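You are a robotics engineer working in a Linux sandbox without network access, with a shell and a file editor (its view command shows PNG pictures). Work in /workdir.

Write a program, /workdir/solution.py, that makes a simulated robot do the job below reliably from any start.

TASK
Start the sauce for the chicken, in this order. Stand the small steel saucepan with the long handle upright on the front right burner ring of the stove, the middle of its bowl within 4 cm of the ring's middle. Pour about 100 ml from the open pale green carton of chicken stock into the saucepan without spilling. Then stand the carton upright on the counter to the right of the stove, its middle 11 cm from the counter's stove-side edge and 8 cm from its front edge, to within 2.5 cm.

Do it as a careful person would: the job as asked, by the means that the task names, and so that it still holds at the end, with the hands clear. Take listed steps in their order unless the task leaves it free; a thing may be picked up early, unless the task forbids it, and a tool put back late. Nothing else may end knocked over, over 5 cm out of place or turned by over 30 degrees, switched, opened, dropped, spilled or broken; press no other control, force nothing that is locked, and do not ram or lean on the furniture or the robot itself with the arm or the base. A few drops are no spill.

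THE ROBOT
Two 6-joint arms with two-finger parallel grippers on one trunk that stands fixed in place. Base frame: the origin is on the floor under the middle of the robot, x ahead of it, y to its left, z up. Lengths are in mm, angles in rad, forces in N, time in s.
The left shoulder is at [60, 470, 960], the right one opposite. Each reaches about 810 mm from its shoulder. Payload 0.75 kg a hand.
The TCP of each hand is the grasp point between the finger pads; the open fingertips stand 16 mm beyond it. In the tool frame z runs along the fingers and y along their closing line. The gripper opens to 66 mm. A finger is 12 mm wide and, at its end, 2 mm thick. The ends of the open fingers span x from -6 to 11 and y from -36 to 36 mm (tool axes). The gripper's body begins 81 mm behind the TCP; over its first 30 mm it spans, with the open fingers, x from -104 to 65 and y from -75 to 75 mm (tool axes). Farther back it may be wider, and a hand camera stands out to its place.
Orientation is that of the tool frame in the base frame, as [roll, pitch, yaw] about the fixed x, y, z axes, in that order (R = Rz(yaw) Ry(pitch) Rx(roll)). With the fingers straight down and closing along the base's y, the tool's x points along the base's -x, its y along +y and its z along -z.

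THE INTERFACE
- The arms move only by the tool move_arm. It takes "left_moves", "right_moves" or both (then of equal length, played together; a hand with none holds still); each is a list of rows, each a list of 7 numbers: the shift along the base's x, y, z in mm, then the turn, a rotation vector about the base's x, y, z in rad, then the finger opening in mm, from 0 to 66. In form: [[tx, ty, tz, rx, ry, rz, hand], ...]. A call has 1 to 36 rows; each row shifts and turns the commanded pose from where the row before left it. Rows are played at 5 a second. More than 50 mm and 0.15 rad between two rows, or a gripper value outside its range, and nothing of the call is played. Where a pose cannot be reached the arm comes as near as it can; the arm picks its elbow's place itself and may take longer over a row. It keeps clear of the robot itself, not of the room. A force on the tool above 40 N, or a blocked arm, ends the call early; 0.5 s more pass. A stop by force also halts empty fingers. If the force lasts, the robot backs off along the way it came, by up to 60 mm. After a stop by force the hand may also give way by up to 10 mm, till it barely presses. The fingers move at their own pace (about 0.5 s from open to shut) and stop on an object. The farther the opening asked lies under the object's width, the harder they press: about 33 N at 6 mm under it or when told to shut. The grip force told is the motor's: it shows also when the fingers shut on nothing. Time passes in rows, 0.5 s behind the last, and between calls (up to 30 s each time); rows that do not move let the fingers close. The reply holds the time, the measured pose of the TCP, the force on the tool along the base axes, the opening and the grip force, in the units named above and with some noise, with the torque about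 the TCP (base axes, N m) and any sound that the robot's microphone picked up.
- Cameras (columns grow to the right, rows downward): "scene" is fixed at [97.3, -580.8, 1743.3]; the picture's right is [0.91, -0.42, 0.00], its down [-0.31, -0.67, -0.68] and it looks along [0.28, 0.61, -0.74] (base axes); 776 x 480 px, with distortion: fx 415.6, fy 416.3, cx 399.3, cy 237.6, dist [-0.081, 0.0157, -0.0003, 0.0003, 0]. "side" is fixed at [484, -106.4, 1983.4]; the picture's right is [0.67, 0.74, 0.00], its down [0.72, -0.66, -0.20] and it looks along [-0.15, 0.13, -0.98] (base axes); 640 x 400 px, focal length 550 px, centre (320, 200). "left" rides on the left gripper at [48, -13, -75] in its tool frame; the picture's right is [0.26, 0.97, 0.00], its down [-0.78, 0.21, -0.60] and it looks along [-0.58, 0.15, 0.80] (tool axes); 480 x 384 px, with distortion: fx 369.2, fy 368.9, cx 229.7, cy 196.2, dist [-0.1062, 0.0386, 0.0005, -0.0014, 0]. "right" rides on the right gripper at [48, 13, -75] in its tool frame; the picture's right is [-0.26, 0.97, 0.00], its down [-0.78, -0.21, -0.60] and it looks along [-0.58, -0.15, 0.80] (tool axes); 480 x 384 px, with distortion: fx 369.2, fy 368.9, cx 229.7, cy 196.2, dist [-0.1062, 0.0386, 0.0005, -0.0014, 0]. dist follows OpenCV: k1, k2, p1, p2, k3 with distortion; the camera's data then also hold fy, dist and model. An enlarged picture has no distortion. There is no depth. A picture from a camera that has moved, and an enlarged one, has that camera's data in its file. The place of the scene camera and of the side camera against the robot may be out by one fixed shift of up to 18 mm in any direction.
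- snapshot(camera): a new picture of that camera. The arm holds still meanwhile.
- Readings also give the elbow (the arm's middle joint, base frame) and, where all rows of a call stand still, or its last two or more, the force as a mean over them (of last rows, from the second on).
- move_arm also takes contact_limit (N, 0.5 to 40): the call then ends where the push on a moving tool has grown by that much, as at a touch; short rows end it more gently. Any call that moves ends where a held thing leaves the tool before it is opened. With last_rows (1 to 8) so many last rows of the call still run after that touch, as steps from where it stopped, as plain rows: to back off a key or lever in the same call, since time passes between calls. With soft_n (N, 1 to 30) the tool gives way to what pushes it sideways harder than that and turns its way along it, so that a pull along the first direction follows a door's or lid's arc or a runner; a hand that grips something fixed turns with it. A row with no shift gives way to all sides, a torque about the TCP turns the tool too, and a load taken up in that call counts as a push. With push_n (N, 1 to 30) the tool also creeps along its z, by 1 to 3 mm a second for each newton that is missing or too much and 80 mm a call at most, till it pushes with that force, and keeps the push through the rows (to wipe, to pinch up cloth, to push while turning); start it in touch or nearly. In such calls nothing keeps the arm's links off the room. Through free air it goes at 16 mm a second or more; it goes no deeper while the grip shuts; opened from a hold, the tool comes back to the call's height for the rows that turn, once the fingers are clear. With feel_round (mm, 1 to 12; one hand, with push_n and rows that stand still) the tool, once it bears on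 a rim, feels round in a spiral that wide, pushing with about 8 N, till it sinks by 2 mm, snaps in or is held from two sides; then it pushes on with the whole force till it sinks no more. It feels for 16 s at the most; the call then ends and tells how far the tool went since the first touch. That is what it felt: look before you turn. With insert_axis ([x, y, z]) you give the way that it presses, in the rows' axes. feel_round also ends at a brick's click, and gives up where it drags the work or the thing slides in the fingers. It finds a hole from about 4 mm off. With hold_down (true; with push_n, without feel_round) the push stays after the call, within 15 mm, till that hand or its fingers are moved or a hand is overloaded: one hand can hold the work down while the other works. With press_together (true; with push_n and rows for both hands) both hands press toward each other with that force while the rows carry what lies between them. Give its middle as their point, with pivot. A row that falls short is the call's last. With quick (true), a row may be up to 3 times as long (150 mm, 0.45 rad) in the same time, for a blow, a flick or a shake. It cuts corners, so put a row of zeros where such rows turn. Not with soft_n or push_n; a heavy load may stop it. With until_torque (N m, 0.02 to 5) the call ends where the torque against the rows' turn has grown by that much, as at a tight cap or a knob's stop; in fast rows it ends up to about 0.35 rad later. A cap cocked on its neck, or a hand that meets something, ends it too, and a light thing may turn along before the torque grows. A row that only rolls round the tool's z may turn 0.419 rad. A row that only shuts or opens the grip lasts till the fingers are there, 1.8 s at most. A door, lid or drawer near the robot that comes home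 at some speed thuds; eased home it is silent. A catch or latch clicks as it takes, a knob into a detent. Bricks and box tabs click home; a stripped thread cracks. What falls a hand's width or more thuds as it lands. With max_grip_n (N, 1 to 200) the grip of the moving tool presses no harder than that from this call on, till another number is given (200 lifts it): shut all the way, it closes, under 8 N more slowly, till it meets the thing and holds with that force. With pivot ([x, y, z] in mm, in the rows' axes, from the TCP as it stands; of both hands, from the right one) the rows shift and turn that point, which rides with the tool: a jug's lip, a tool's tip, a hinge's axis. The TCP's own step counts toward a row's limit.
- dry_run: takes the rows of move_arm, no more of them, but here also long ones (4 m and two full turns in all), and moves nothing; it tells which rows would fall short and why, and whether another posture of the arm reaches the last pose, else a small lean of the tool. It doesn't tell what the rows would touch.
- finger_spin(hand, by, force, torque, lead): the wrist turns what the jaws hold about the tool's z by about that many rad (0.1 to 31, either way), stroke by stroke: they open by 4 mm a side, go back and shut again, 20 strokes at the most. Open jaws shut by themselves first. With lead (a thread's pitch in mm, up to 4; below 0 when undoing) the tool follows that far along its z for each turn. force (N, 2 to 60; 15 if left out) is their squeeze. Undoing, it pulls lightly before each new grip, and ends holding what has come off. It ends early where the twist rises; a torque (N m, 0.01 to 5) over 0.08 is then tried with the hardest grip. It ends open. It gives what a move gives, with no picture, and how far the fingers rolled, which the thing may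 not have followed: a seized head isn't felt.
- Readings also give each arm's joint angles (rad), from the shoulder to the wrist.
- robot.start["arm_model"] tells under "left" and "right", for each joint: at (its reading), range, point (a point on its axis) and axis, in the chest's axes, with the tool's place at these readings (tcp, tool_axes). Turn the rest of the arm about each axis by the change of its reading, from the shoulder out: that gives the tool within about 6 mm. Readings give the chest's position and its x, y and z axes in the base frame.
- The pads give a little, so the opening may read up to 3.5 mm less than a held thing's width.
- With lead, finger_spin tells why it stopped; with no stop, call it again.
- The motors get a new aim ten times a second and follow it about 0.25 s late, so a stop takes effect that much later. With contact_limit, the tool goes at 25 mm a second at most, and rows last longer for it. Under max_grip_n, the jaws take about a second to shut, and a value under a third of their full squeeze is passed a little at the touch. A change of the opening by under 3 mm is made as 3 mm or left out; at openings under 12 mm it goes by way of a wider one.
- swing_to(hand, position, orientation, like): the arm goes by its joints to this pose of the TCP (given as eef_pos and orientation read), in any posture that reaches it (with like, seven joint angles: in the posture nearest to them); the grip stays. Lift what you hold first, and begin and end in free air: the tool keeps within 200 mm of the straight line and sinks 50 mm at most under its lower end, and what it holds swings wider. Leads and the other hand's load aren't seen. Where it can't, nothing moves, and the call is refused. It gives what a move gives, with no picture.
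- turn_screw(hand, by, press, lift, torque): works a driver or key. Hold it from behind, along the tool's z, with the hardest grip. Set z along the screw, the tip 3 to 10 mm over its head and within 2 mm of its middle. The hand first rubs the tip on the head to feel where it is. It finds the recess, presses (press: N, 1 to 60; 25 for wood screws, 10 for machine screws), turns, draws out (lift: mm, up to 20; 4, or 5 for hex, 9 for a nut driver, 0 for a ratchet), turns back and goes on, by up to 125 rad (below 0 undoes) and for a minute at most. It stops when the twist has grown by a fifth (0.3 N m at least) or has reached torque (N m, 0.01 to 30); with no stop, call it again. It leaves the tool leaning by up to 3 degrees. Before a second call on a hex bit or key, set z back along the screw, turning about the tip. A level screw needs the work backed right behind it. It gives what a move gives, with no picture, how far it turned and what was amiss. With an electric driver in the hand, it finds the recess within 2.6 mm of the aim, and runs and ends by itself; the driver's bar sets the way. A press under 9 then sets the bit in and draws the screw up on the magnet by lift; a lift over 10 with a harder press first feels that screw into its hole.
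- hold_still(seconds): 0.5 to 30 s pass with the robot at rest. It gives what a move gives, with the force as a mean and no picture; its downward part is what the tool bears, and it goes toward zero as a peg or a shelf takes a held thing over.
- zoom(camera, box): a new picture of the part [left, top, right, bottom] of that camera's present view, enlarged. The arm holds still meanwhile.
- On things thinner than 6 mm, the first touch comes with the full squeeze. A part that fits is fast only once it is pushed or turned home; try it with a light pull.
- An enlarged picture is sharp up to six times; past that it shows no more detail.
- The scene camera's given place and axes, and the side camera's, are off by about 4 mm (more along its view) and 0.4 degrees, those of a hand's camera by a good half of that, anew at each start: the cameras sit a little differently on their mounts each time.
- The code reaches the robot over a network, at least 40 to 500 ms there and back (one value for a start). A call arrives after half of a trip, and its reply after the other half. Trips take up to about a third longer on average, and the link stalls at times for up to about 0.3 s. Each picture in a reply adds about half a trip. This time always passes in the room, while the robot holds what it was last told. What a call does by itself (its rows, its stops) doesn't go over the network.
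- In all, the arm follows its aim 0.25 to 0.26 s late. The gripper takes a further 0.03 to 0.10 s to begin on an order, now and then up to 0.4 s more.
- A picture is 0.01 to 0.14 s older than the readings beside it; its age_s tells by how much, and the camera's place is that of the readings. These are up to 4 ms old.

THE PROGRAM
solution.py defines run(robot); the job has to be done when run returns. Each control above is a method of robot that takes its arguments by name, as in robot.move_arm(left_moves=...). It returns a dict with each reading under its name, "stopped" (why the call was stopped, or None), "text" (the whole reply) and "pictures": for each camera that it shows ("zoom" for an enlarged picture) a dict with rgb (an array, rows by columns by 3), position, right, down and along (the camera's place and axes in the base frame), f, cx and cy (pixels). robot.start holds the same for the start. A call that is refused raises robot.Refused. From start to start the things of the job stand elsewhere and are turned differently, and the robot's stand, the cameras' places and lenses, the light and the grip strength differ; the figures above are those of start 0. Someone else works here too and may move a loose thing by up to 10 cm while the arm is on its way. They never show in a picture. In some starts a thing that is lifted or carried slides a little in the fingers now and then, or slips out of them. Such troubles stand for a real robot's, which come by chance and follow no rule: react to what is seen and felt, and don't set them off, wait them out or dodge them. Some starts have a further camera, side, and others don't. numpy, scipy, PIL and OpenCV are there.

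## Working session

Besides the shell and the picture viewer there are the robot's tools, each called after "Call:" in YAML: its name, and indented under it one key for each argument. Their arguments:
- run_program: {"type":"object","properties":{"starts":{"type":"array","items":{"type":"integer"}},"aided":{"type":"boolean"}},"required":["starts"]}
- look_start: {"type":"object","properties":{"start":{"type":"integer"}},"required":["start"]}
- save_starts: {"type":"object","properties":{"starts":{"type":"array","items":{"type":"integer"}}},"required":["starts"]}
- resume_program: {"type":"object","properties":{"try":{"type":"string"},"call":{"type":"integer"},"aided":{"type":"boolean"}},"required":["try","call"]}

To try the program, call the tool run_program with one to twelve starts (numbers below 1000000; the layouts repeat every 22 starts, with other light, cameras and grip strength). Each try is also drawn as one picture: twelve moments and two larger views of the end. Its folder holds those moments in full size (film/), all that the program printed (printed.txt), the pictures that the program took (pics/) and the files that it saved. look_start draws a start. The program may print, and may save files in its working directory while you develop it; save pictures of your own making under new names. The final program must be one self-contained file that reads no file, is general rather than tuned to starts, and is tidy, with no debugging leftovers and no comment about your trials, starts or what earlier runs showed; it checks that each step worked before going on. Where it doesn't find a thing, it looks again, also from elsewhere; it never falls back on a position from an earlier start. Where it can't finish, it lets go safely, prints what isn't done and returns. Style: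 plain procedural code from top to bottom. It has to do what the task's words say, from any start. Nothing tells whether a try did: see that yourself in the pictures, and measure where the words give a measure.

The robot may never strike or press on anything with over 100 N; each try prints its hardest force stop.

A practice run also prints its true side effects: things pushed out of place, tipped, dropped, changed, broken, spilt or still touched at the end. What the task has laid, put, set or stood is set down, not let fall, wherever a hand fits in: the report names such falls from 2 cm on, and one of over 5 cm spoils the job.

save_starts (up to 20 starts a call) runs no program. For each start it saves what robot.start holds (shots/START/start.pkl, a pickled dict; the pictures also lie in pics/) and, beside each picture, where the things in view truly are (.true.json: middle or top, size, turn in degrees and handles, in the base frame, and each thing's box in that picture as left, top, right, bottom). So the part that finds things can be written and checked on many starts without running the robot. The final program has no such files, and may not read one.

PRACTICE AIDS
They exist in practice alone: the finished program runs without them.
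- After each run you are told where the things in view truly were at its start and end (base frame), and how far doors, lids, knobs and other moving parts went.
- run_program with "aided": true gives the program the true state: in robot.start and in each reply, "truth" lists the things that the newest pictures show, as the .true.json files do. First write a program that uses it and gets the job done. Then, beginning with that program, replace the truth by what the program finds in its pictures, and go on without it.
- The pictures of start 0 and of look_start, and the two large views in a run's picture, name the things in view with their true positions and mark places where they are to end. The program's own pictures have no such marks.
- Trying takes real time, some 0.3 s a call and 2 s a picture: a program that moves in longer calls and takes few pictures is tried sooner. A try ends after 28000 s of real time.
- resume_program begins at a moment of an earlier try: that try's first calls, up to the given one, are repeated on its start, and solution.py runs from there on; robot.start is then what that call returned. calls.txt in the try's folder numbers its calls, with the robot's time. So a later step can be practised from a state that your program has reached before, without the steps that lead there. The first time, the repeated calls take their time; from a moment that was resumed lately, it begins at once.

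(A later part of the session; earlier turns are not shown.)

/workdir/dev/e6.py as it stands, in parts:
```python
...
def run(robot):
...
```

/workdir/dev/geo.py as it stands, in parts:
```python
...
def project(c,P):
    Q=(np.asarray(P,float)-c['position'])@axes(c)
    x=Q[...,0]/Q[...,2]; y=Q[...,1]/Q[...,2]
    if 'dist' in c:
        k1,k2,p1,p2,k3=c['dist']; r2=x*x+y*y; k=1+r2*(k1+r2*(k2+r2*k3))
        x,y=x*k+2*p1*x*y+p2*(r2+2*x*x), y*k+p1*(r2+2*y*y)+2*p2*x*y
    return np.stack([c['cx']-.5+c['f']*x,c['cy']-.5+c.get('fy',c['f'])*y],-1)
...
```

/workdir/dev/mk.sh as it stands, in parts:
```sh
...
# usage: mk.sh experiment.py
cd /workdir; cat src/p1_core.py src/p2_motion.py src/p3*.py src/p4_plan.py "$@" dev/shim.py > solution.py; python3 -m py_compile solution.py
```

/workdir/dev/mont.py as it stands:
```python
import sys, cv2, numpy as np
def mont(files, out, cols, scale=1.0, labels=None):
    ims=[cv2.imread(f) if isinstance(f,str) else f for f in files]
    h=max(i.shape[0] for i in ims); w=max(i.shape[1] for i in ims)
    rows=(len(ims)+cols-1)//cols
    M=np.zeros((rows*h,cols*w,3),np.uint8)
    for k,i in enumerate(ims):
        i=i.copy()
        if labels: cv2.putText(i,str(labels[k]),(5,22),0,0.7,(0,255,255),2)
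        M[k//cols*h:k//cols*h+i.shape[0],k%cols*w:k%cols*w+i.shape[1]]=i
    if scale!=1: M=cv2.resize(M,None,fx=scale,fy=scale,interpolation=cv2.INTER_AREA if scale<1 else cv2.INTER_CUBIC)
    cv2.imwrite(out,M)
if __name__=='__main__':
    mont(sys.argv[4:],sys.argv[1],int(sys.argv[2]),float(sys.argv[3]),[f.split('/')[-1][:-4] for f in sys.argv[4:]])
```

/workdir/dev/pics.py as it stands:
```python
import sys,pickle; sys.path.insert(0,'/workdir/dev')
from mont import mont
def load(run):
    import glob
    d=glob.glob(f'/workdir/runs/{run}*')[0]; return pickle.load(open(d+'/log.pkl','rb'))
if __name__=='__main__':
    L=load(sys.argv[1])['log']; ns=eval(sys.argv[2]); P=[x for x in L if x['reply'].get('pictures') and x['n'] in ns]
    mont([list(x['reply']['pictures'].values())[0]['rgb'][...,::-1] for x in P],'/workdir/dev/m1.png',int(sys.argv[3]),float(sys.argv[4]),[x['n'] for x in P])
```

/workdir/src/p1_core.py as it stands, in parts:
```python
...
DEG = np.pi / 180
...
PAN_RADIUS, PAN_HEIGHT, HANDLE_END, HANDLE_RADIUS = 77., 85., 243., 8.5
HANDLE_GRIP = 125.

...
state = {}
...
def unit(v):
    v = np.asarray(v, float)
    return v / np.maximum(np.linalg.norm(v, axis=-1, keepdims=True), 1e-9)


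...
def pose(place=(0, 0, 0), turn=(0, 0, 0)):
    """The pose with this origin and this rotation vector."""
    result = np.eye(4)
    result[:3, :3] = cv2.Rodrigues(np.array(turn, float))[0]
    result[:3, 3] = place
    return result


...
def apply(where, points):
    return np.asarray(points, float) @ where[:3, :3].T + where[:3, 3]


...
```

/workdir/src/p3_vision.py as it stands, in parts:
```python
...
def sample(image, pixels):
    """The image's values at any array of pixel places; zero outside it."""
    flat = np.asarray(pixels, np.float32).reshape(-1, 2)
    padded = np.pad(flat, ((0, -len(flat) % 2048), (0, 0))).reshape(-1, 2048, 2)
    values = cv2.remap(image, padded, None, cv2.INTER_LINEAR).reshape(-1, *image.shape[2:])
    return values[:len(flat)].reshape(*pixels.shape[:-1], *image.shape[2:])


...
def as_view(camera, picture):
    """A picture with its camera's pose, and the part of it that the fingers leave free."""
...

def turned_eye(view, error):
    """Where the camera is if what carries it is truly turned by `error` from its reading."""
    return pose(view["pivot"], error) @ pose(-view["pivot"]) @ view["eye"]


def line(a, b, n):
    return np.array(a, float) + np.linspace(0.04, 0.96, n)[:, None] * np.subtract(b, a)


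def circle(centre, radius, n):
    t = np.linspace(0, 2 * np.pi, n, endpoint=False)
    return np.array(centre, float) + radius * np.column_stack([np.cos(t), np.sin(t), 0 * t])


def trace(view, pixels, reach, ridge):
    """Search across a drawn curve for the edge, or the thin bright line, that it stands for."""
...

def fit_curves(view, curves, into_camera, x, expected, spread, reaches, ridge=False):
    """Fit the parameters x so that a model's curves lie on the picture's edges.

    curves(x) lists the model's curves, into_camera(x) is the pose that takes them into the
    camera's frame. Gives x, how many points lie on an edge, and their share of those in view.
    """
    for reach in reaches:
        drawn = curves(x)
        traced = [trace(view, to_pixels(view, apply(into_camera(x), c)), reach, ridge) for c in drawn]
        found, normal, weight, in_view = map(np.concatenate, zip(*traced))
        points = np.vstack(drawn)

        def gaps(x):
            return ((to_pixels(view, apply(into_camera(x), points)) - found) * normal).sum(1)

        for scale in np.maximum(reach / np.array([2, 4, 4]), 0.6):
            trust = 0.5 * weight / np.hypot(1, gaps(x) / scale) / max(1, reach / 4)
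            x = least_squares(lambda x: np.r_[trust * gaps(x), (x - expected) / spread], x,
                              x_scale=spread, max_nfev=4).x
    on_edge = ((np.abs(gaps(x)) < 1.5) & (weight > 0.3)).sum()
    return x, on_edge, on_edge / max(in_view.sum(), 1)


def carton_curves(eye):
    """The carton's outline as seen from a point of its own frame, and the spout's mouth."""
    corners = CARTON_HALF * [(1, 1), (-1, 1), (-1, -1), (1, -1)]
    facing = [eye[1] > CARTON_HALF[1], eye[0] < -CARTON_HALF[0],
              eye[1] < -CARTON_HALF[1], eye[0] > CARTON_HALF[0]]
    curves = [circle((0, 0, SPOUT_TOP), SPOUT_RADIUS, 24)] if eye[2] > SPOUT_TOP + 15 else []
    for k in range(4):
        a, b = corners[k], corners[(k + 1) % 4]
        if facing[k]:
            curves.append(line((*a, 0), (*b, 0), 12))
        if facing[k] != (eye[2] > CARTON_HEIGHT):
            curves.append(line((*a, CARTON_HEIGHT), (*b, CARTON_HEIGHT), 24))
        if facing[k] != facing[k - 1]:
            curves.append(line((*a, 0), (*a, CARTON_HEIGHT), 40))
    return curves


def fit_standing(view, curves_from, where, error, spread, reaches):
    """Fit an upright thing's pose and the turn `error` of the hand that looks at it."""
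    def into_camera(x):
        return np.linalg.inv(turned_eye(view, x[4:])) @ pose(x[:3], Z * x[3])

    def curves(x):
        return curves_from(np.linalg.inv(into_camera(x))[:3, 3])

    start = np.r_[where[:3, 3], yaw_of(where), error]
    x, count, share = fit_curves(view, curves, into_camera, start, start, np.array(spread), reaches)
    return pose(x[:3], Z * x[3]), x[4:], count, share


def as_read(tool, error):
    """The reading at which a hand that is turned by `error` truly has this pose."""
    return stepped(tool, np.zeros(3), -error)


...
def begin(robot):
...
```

View /workdir/dev/m1.png

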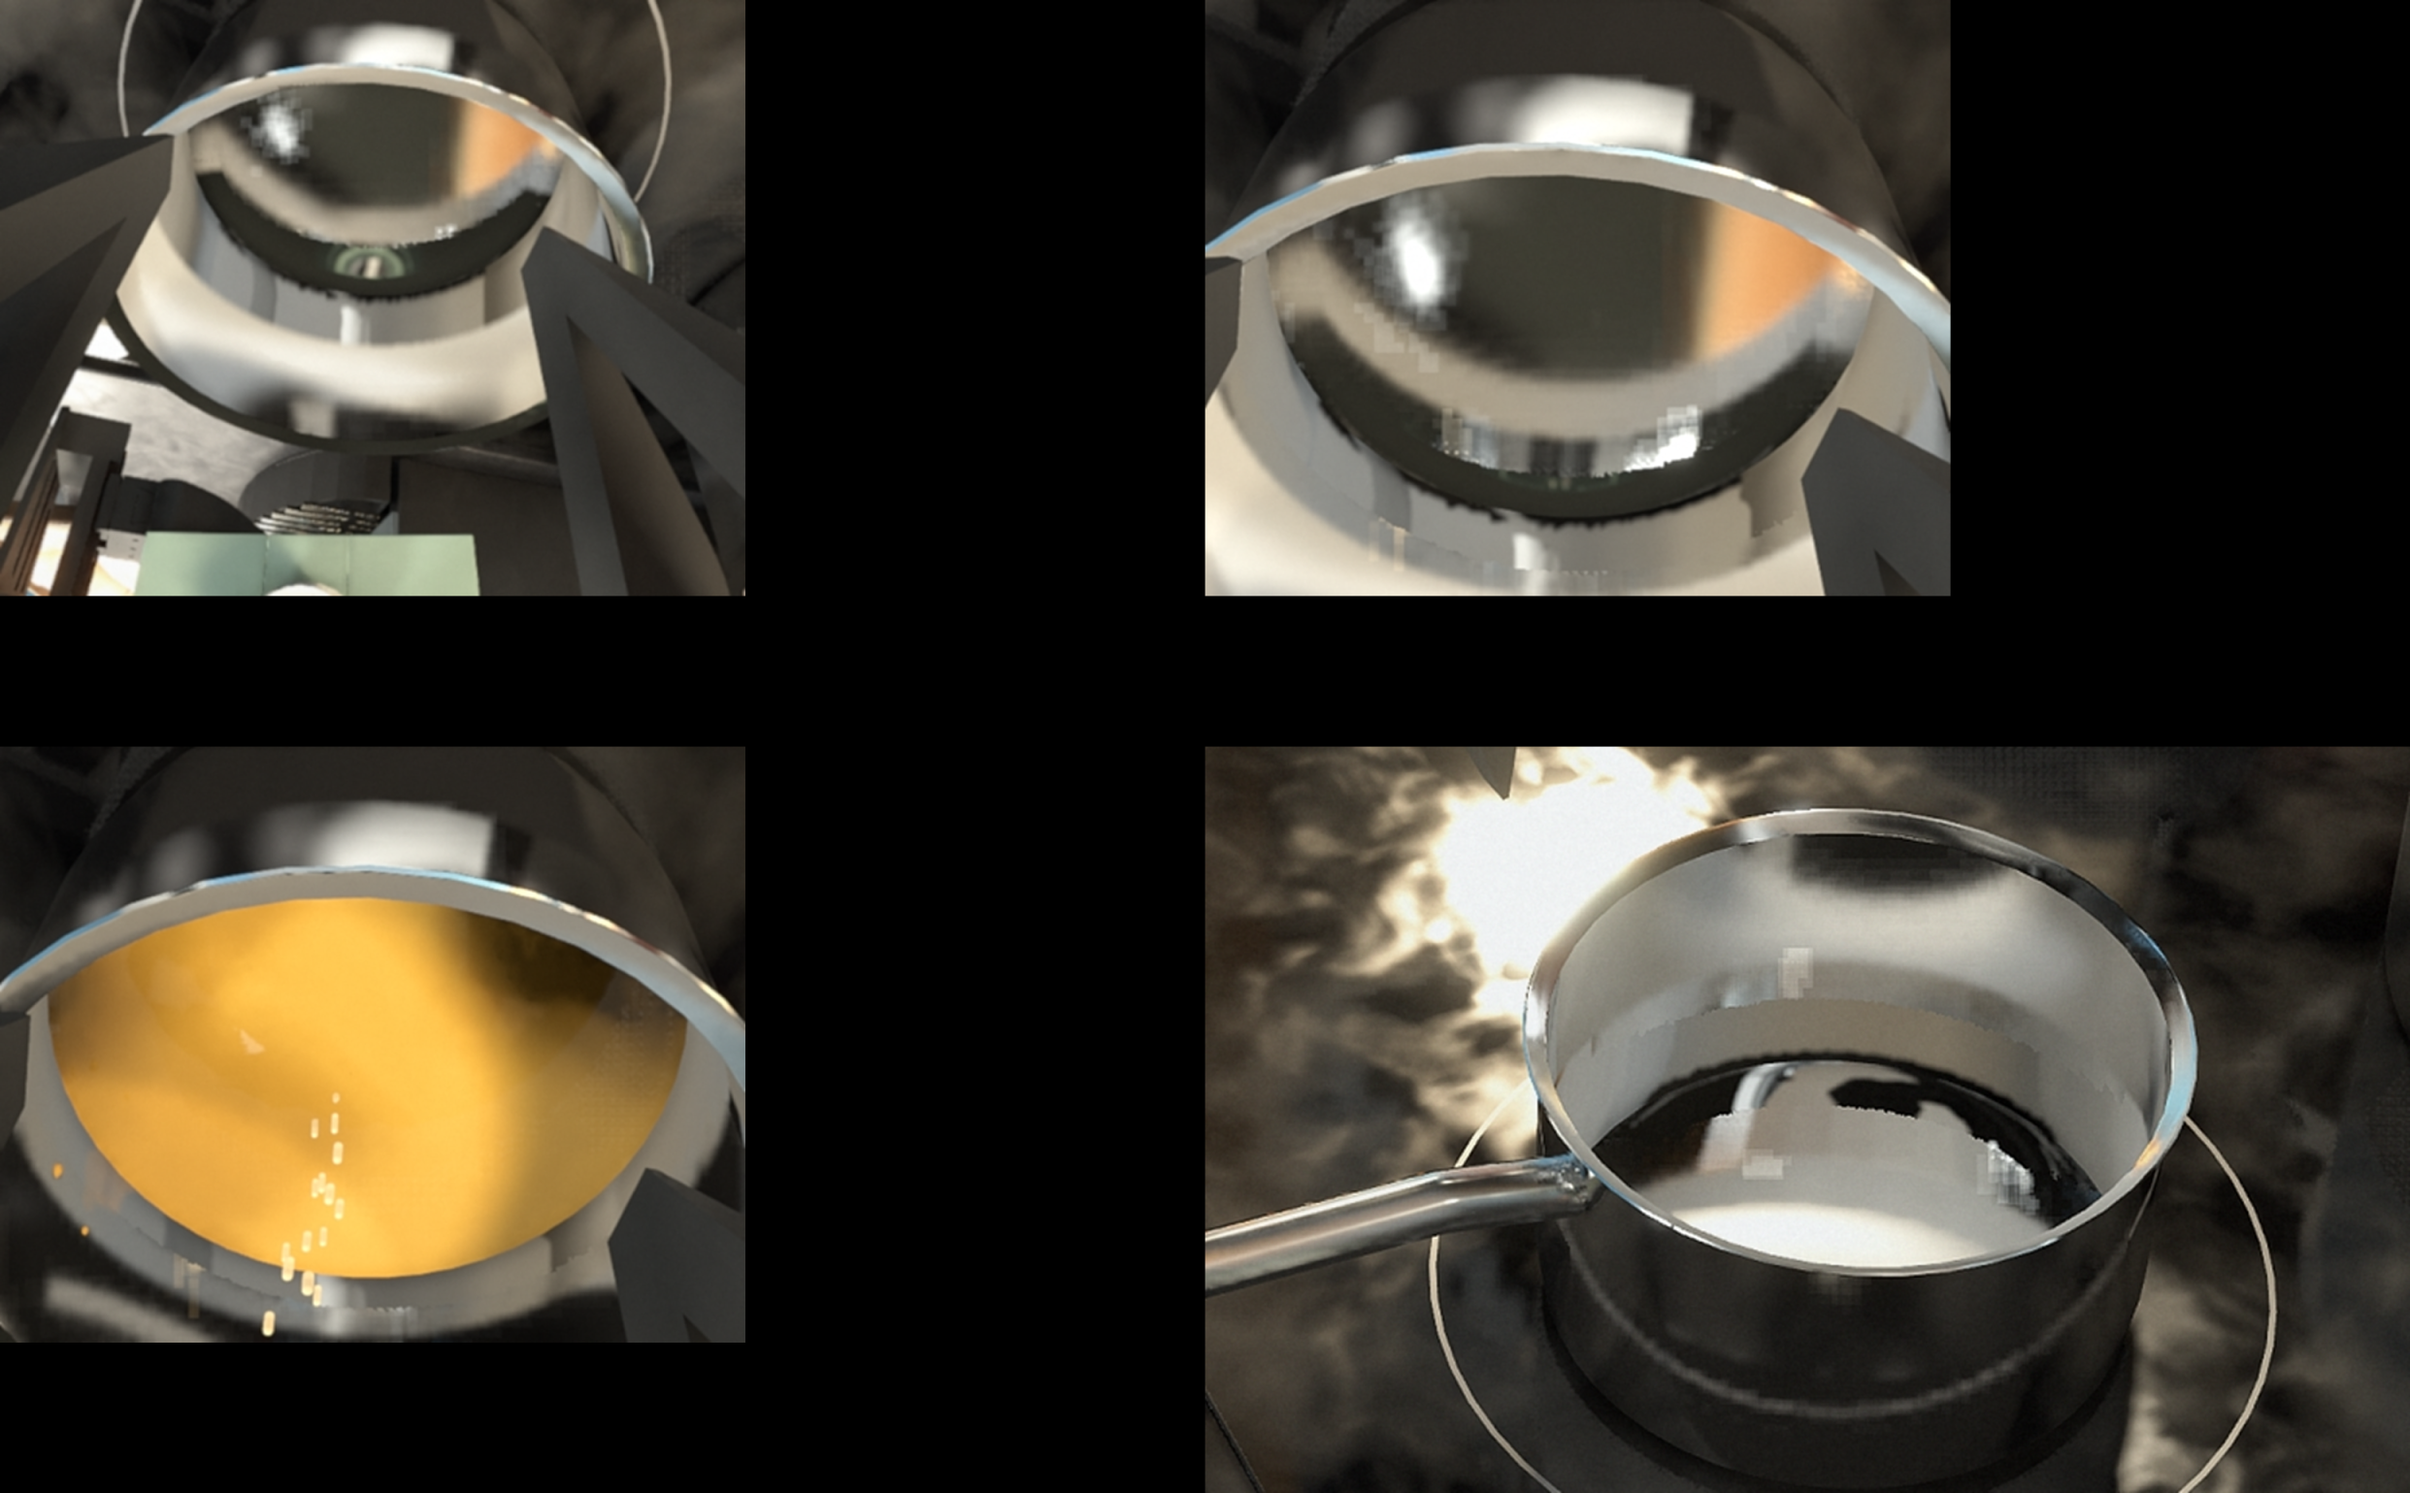

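```bash
cd /workdir && cat > dev/lib.py <<'EOF'
import sys,time,pickle,glob; sys.path.insert(0,'/workdir/dev')
exec(''.join(open(f).read() for f in sorted(glob.glob('/workdir/src/p[1-8]*.py'))))
from pics import load
from mont import mont
from geo import shot
np.set_printoptions(precision=2, suppress=True, linewidth=200)
def pic_of(x): return list(x['reply']['pictures'].values())[0]
def view_of(run,x):
    """rebuild a view from a log entry"""
    class R: start=run['start']
    if 'shift' in x['st'] and 'left_eef_pos' in run['start'] and 'left' in run['start'].get('pictures',{}):
        try: begin(R)
        except Exception as e: print(e)
    state['reading']=x['reading']
    return as_view(x['kw']['camera'],pic_of(x))
def overlay(view,curves,eye=None,s=2,col=(0,255,0),im=None):
    if im is None: im=cv2.resize(view['rgb'][...,::-1],None,fx=s,fy=s,interpolation=cv2.INTER_CUBIC)
    for c in curves:
        for p in (project(view,c,eye)+.5)*s-.5:
            if np.abs(p).max()<5000: cv2.circle(im,tuple(np.int32(p*16)),16,col,-1,cv2.LINE_AA,4)
    return im
EOF
python3 - <<'EOF'
exec(open('dev/lib.py').read())
R=load('008'); x=[x for x in R['log'] if x['n']==66][0]; v=view_of(R,x)
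c=np.array([507,98.5,912.])
# ring first
f=lambda x: np.linalg.inv(v['eye'])@pose(x)
p,n,sh=fit_curves(v,lambda x:[circle((510,100,912),103.5,200)],f,np.zeros(3),np.zeros(3),np.array([20,20,20.]),(40,20,10,5,3,2),ridge=True); print(p,n,sh)
v['eye']=pose(-p)@v['eye']
# unroll
ims=[overlay(v,[circle((510,100,912),103.5,100),circle(c+[0,0,85],77,60),circle(c+[0,0,81],72,60),circle(c+[0,0,4],72,60),circle(c,73,60)],s=2.5)]
mont(ims,'dev/m1.png',1,1); print(v['eye'])
EOF
```

```text
[  7.8  -11.78  -5.39] 83 0.5570469798657718
[[   0.91   -0.31    0.28   89.5 ]
 [  -0.42   -0.67    0.61 -569.02]
 [  -0.     -0.68   -0.74 1748.69]
 [   0.      0.      0.      1.  ]]
```

View /workdir/dev/m1.png

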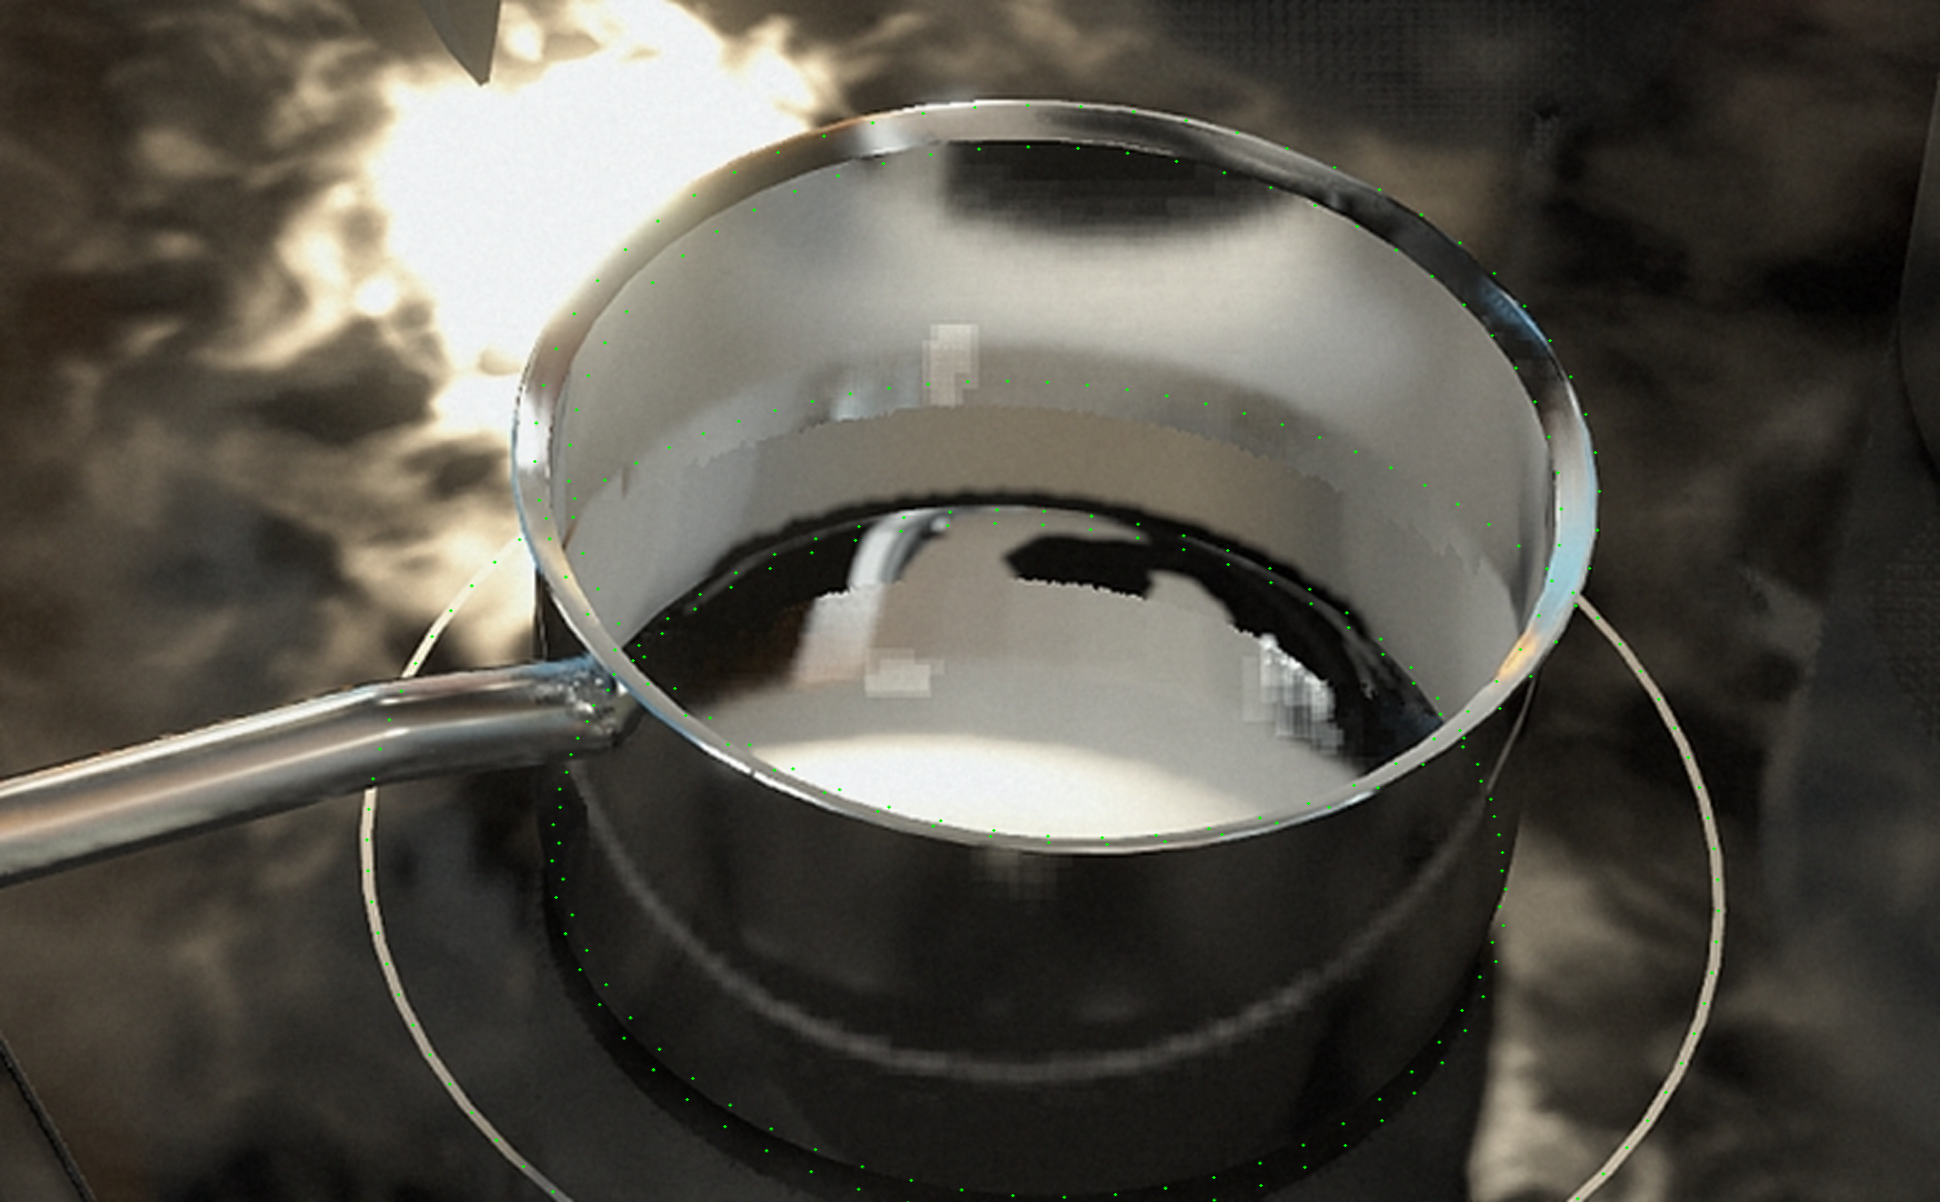

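```bash
cd /workdir && cat > dev/t5.py <<'EOF'
exec(open('/workdir/dev/lib.py').read())
R8=load('008'); R9=load('009')
g=lambda R,n:[x for x in R['log'] if x['n']==n][0]
V=[view_of(R8,g(R8,n)) for n in (66,64,65)]+[view_of(R8,g(R9,n)) for n in (4,10,80,82,96,98)]
liquid=[None]*5+[0,1,2,3]
V[0]['eye']=pose((-7.8,11.8,5.4))@V[0]['eye']
# params: cx,cy, rim z, inner r,z, floor r,z, wall r, levels(4), views 6 each
names='cx cy rimz ir iz fr fz wr l0 l1 l2 l3 rimr'.split()
g0=np.array([505.8,99.,84.5,72,81,72,4,72,14,14,15,15,77]); gs=np.array([2,2,2,2,2,2,3,2,5,5,5,5,.2])
x0=np.r_[g0,np.zeros(6*len(V))]; sp=np.r_[gs,[5,5,15,.004,.004,.004],np.tile([10,10,10,.05,.05,.05],len(V)-1)]
def eye(x,i):
    p=x[len(g0)+6*i:][:6]; e=V[i]['eye']; piv=V[i]['pivot'] if i else np.array([507,99,950.]); return pose(piv+p[:3],p[3:])@pose(-piv)@e
def arcs(x,i,x_ref):
    c=np.array([x[0],x[1],912]); e=eye(x_ref,i)[:3,3]; az=np.arctan2(99-e[1],506-e[0])
    def arc(r,z,half,n=90,mid=0):
        t=az+mid+np.linspace(-half,half,n); return c+np.c_[r*np.cos(t),r*np.sin(t),z+0*t]
    out=[(circle((510,100,912),103.5,150) if i==0 else np.array([510,100,912])+103.5*np.c_[np.cos(az+np.pi+np.linspace(-1.4,1.4,80)),np.sin(az+np.pi+np.linspace(-1.4,1.4,80)),np.zeros(80)],True),(arc(x[12],x[2],3.1,200),False),(arc(x[3],x[4],3.1 if i else 1.5,200),False)]
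    if liquid[i] is None: out.append((arc(x[5],x[6],1.0 if i==0 else 1.35),False))
    else: out.append((arc(x[7],x[8+liquid[i]],1.5),False))
    return out
x=x0.copy()
for reach in (20,14,10,7,5,3,3,2,2):
    obs=[[trace(V[i],project(V[i],c,eye(x,i)),reach if (k<2 or reach<6) else 6,r) for k,(c,r) in enumerate(arcs(x,i,x))] for i in range(len(V))]; xr=x.copy()
    def res(x):
        return np.concatenate([w*((project(V[i],c,eye(x,i))-f)*n).sum(1)*(1 if (k<2 or reach<12) else 0) for i in range(len(V)) for k,((c,r),(f,n,w,iv)) in enumerate(zip(arcs(x,i,xr),obs[i]))]+[3*(x-x0)/sp])
    x=least_squares(res,x,x_scale=sp,loss='cauchy',f_scale=max(reach/4,.6),max_nfev=8).x
print(dict(zip(names,x.round(2)))); print(x[len(g0):].reshape(-1,6)*[1,1,1,57,57,57])
mont([overlay(V[i],[c[::2] for c,r in arcs(x,i,x)],eye(x,i),s=1.5 if i else 0.93) for i in (0,1,2,3,4,6)],'dev/m1.png',3,1)
EOF
time python3 dev/t5.py
```

```text
{'cx': np.float64(504.66), 'cy': np.float64(98.12), 'rimz': np.float64(84.91), 'ir': np.float64(72.92), 'iz': np.float64(82.35), 'fr': np.float64(77.62), 'fz': np.float64(4.09), 'wr': np.float64(72.4), 'l0': np.float64(15.1), 'l1': np.float64(15.45), 'l2': np.float64(17.33), 'l3': np.float64(14.77), 'rimr': np.float64(78.46)}
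[[ 0.49  0.63 -1.29  0.37 -0.21  0.  ]
 [-0.26  6.83  4.9   1.39  2.23 -0.23]
 [-0.13  7.06  4.81  1.4   2.22 -0.44]
 [-0.9   5.93  2.93  1.52  2.04  0.02]
 [-6.37  8.28 24.22 -1.01 -0.81 -0.06]
 [ 0.21  3.33 -2.56  2.14  1.44  0.14]
 [-1.85 -0.17 17.3   4.74  1.61 -0.14]
 [ 0.34  3.37 -2.57  2.15  1.43  0.08]
 [-3.8   2.1  21.09  3.32  2.17 -0.07]]
real	0m36.910s
user	0m42.493s
sys	0m0.320s
```

View /workdir/dev/m1.png

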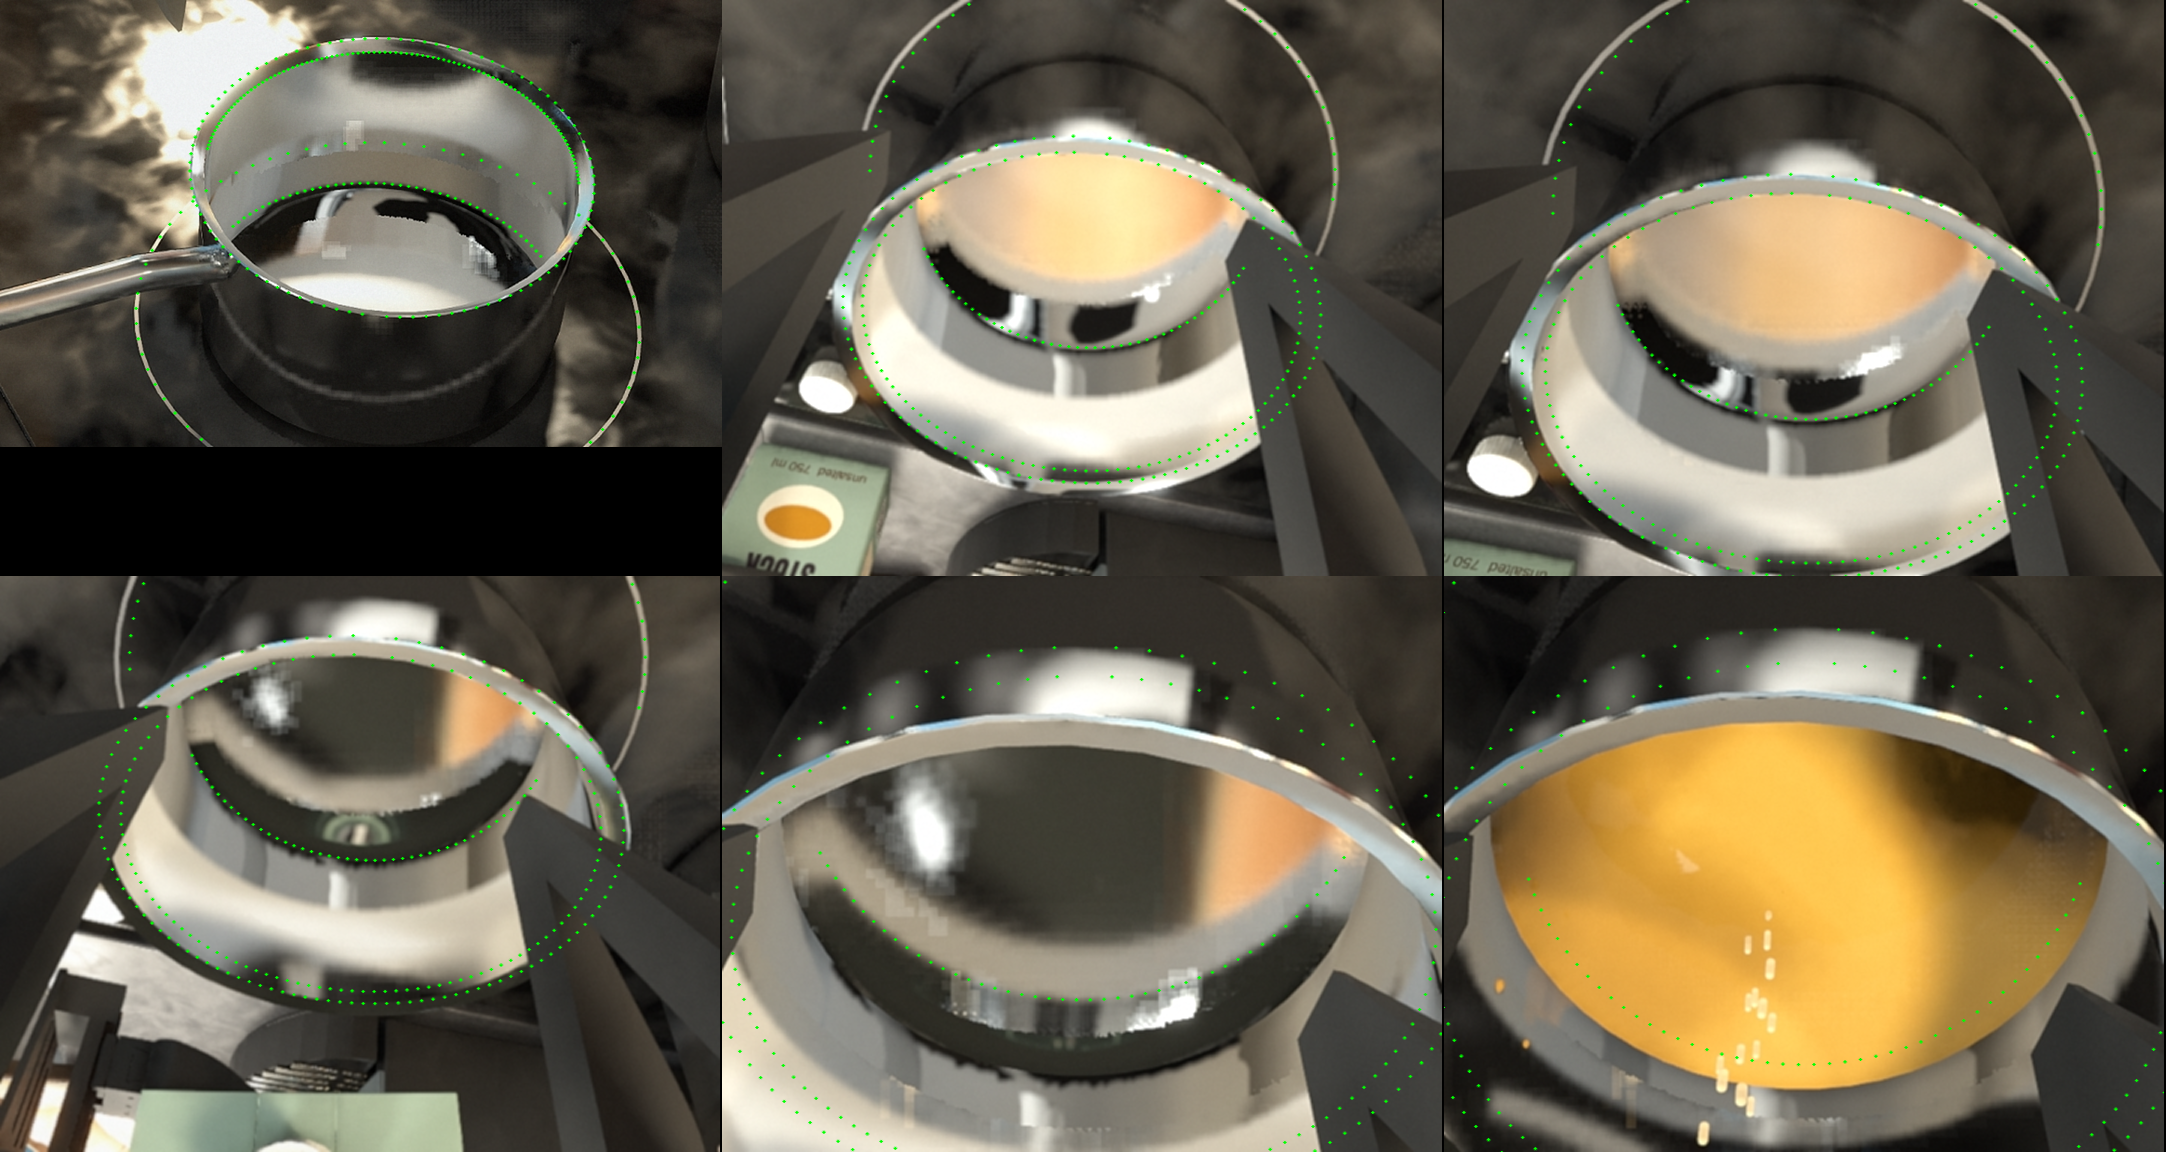

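```bash
cd /workdir && cp -r src dev/src_v1 && python3 - <<'EOF'
s=open('src/p3_vision.py').read()
a=s.index('def turned_eye'); b=s.index('def line(a, b, n)')
s=s[:a]+s[b:]
a=s.index('def fit_curves'); b=s.index('def carton_curves')
s=s[:a]+'''def drawn(view, guesses, points):
    """Pixels of an upright thing's points for each guess.

    A guess holds the thing's place, its yaw, and the turn by which the hand that carries the
    camera is off its reading.
    """
    guesses = np.atleast_2d(guesses)
    undo = Rotation.from_rotvec(-guesses[:, 4:])
    axes = (undo * Rotation.from_rotvec(guesses[:, 3:4] * Z)).as_matrix()
    origin = undo.apply(guesses[:, :3] - view["pivot"]) + view["pivot"]
    return project(view, points @ axes.transpose(0, 2, 1) + origin[:, None])


def eye_of(view, guess):
    """The camera's place in the frame of the guessed thing."""
    eye = pose(view["pivot"], guess[4:]) @ pose(-view["pivot"]) @ view["eye"]
    return apply(np.linalg.inv(pose(guess[:3], Z * guess[3])), eye[:3, 3])


def edge_field(view):
    """At each pixel the direction of its edge, as a doubled angle, weighted by its clearness."""
    if "field" not in view:
        gx, gy = (cv2.Sobel(np.sqrt(view["image"] + 10), -1, *d) for d in ((1, 0), (0, 1)))
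        xx, yy, xy = (gx * gx).sum(-1), (gy * gy).sum(-1), (gx * gy).sum(-1)
        view["field"] = np.dstack([yy - xx, -2 * xy]) * (view["free"] / (xx + yy + 6))[..., None]
    return view["field"]


def agreement(view, guesses, curves, blur):
    """How well, from -1 to 1, the curves run along the picture's edges for each guess."""
    field = cv2.GaussianBlur(edge_field(view), (0, 0), blur)
    inner = np.concatenate([np.arange(len(c)) > 0 for c in curves])[1:]
    scores = []
    for part in np.array_split(guesses, len(guesses) // 1000 + 1):
        pixels = drawn(view, part, np.vstack(curves)).astype(np.float32)
        u, v = np.moveaxis(unit(np.diff(pixels, axis=1)[:, inner]), -1, 0)
        edges = sample(field, pixels[:, 1:][:, inner])
        scores.append((edges[..., 0] * (u * u - v * v) + edges[..., 1] * 2 * u * v).mean(1))
    return np.concatenate(scores)


def search(view, curves, expected, spread, count=2500):
    """The guess near the expected one that fits best, by narrowing down a cloud of guesses."""
    random = np.random.default_rng(0)
    guesses = expected + spread * random.normal(size=(count, 7))
    for step in 0.3 * 0.62 ** np.arange(7):
        moved = drawn(view, expected + np.diag(step * spread), np.vstack(curves)[::7])
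        blur = np.linalg.norm(moved - drawn(view, expected, np.vstack(curves)[::7]), axis=-1)
        merit = agreement(view, guesses, curves, max(0.7, 0.4 * blur.mean(1).max()))
        merit *= np.exp(-0.01 * (((guesses - expected) / spread) ** 2).sum(1))
        best = guesses[np.argsort(-merit)[:count // 25]]
        mixed = random.choice(best, (3, count // 2))
        guesses = np.vstack([best, mixed[0] + 0.35 * (mixed[1] - mixed[2])
                             + 0.4 * step * spread * random.normal(size=(count // 2, 7))])
    return best[0]


def refine(view, curves_from, guess, expected, spread, ridge=False):
    """Lay the curves exactly on the edges near them; also the share of them that found an edge."""
    for reach in (5, 3, 2):
        curves = curves_from(eye_of(view, guess))
        traced = [trace(view, drawn(view, guess, c)[0], reach, ridge) for c in curves]
        found, normal, weight, in_view = map(np.concatenate, zip(*traced))

        def gaps(guess):
            return ((drawn(view, guess, np.vstack(curves))[0] - found) * normal).sum(1)

        for scale in (reach / 2, reach / 3):
            trust = 0.5 * weight / np.hypot(1, gaps(guess) / scale)
            guess = least_squares(lambda g: np.r_[trust * gaps(g), (g - expected) / spread], guess,
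                                  x_scale=spread, max_nfev=4).x
    on_edge = (np.abs(gaps(guess)) < 1.3) & (weight > 0.3)
    return guess, on_edge.sum() / max(in_view.sum(), 0.4 * len(in_view))


def locate(view, curves_from, expected, spread, ridge=False):
    spread = np.array(spread, float)
    guess = search(view, curves_from(eye_of(view, expected)), expected, spread)
    return refine(view, curves_from, guess, expected, spread, ridge)


def arc(radius, height, middle, half, n):
    t = middle + np.linspace(-half, half, n)
    return np.column_stack([radius * np.cos(t), radius * np.sin(t), np.full(n, height)])


def rim_curves(eye):
    """The outer and the inner edge of the pan's flared rim."""
    return [circle((0, 0, PAN_HEIGHT), PAN_RADIUS, 90), circle((0, 0, WALL_TOP), WALL_RADIUS, 90)]


'''+s[b:]
a=s.index('def fit_standing'); b=s.index('def as_read')
s=s[:a]+s[b:]
open('src/p3_vision.py','w').write(s)
s=open('src/p1_core.py').read()
s=s.replace("HANDLE_GRIP = 125.","WALL_RADIUS, WALL_TOP = 72., 81.\nHANDLE_GRIP = 125.")
open('src/p1_core.py','w').write(s)
EOF
cat >> dev/lib.py <<'EOF'
def over(view,guess,curves,s=2,col=(0,255,0),im=None):
    if im is None: im=cv2.resize(view['rgb'][...,::-1],None,fx=s,fy=s,interpolation=cv2.INTER_CUBIC)
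    for c in curves:
        for p in (drawn(view,guess,c)[0]+.5)*s-.5:
            if np.abs(p).max()<5000: cv2.circle(im,tuple(np.int32(p*16)),18,col,-1,cv2.LINE_AA,4)
    return im
def entry(R,n): return [x for x in R['log'] if x['n']==n][0]
EOF
cat > dev/t6.py <<'EOF'
exec(open('/workdir/dev/lib.py').read())
R8=load('008'); R9=load('009')
V=[view_of(R8,entry(R8,n)) for n in (64,65,112)]+[view_of(R8,entry(R9,n)) for n in (4,10,40,80,82,96)]
ims=[]
for v in V:
    t=time.time(); g,sh=locate(v,rim_curves,np.r_[506,99,912,0,0,0,0],[8,8,6,1e-3,.04,.04,.01]); print(g[:3],g[4:]/DEG,round(sh,2),round(time.time()-t,1))
    ims.append(over(v,g,rim_curves(0)+[circle((0,0,4),72,60)],s=1.4))
mont(ims,'dev/m1.png',3,1)
EOF
python3 dev/t6.py
```

```text
[504.32  96.61 916.75] [1.98 1.45 0.02] 0.79 0.6
[503.79  96.11 916.52] [1.91 1.66 0.02] 0.65 0.5
[502.94  96.17 918.49] [1.06 1.86 0.03] 0.74 0.6
[503.2   96.54 919.23] [1.24 1.66 0.02] 0.8 0.5
[503.8   97.33 918.85] [2.42 0.76 0.01] 0.46 0.6
[503.36  96.51 918.61] [1.53 1.54 0.02] 0.79 0.6
[503.35  96.45 918.56] [1.6  1.6  0.02] 0.74 0.5
[510.2   77.81 901.06] [-9.33 -1.01  0.03] 0.49 0.6
[503.24  96.48 918.51] [1.65 1.65 0.02] 0.74 0.5
```

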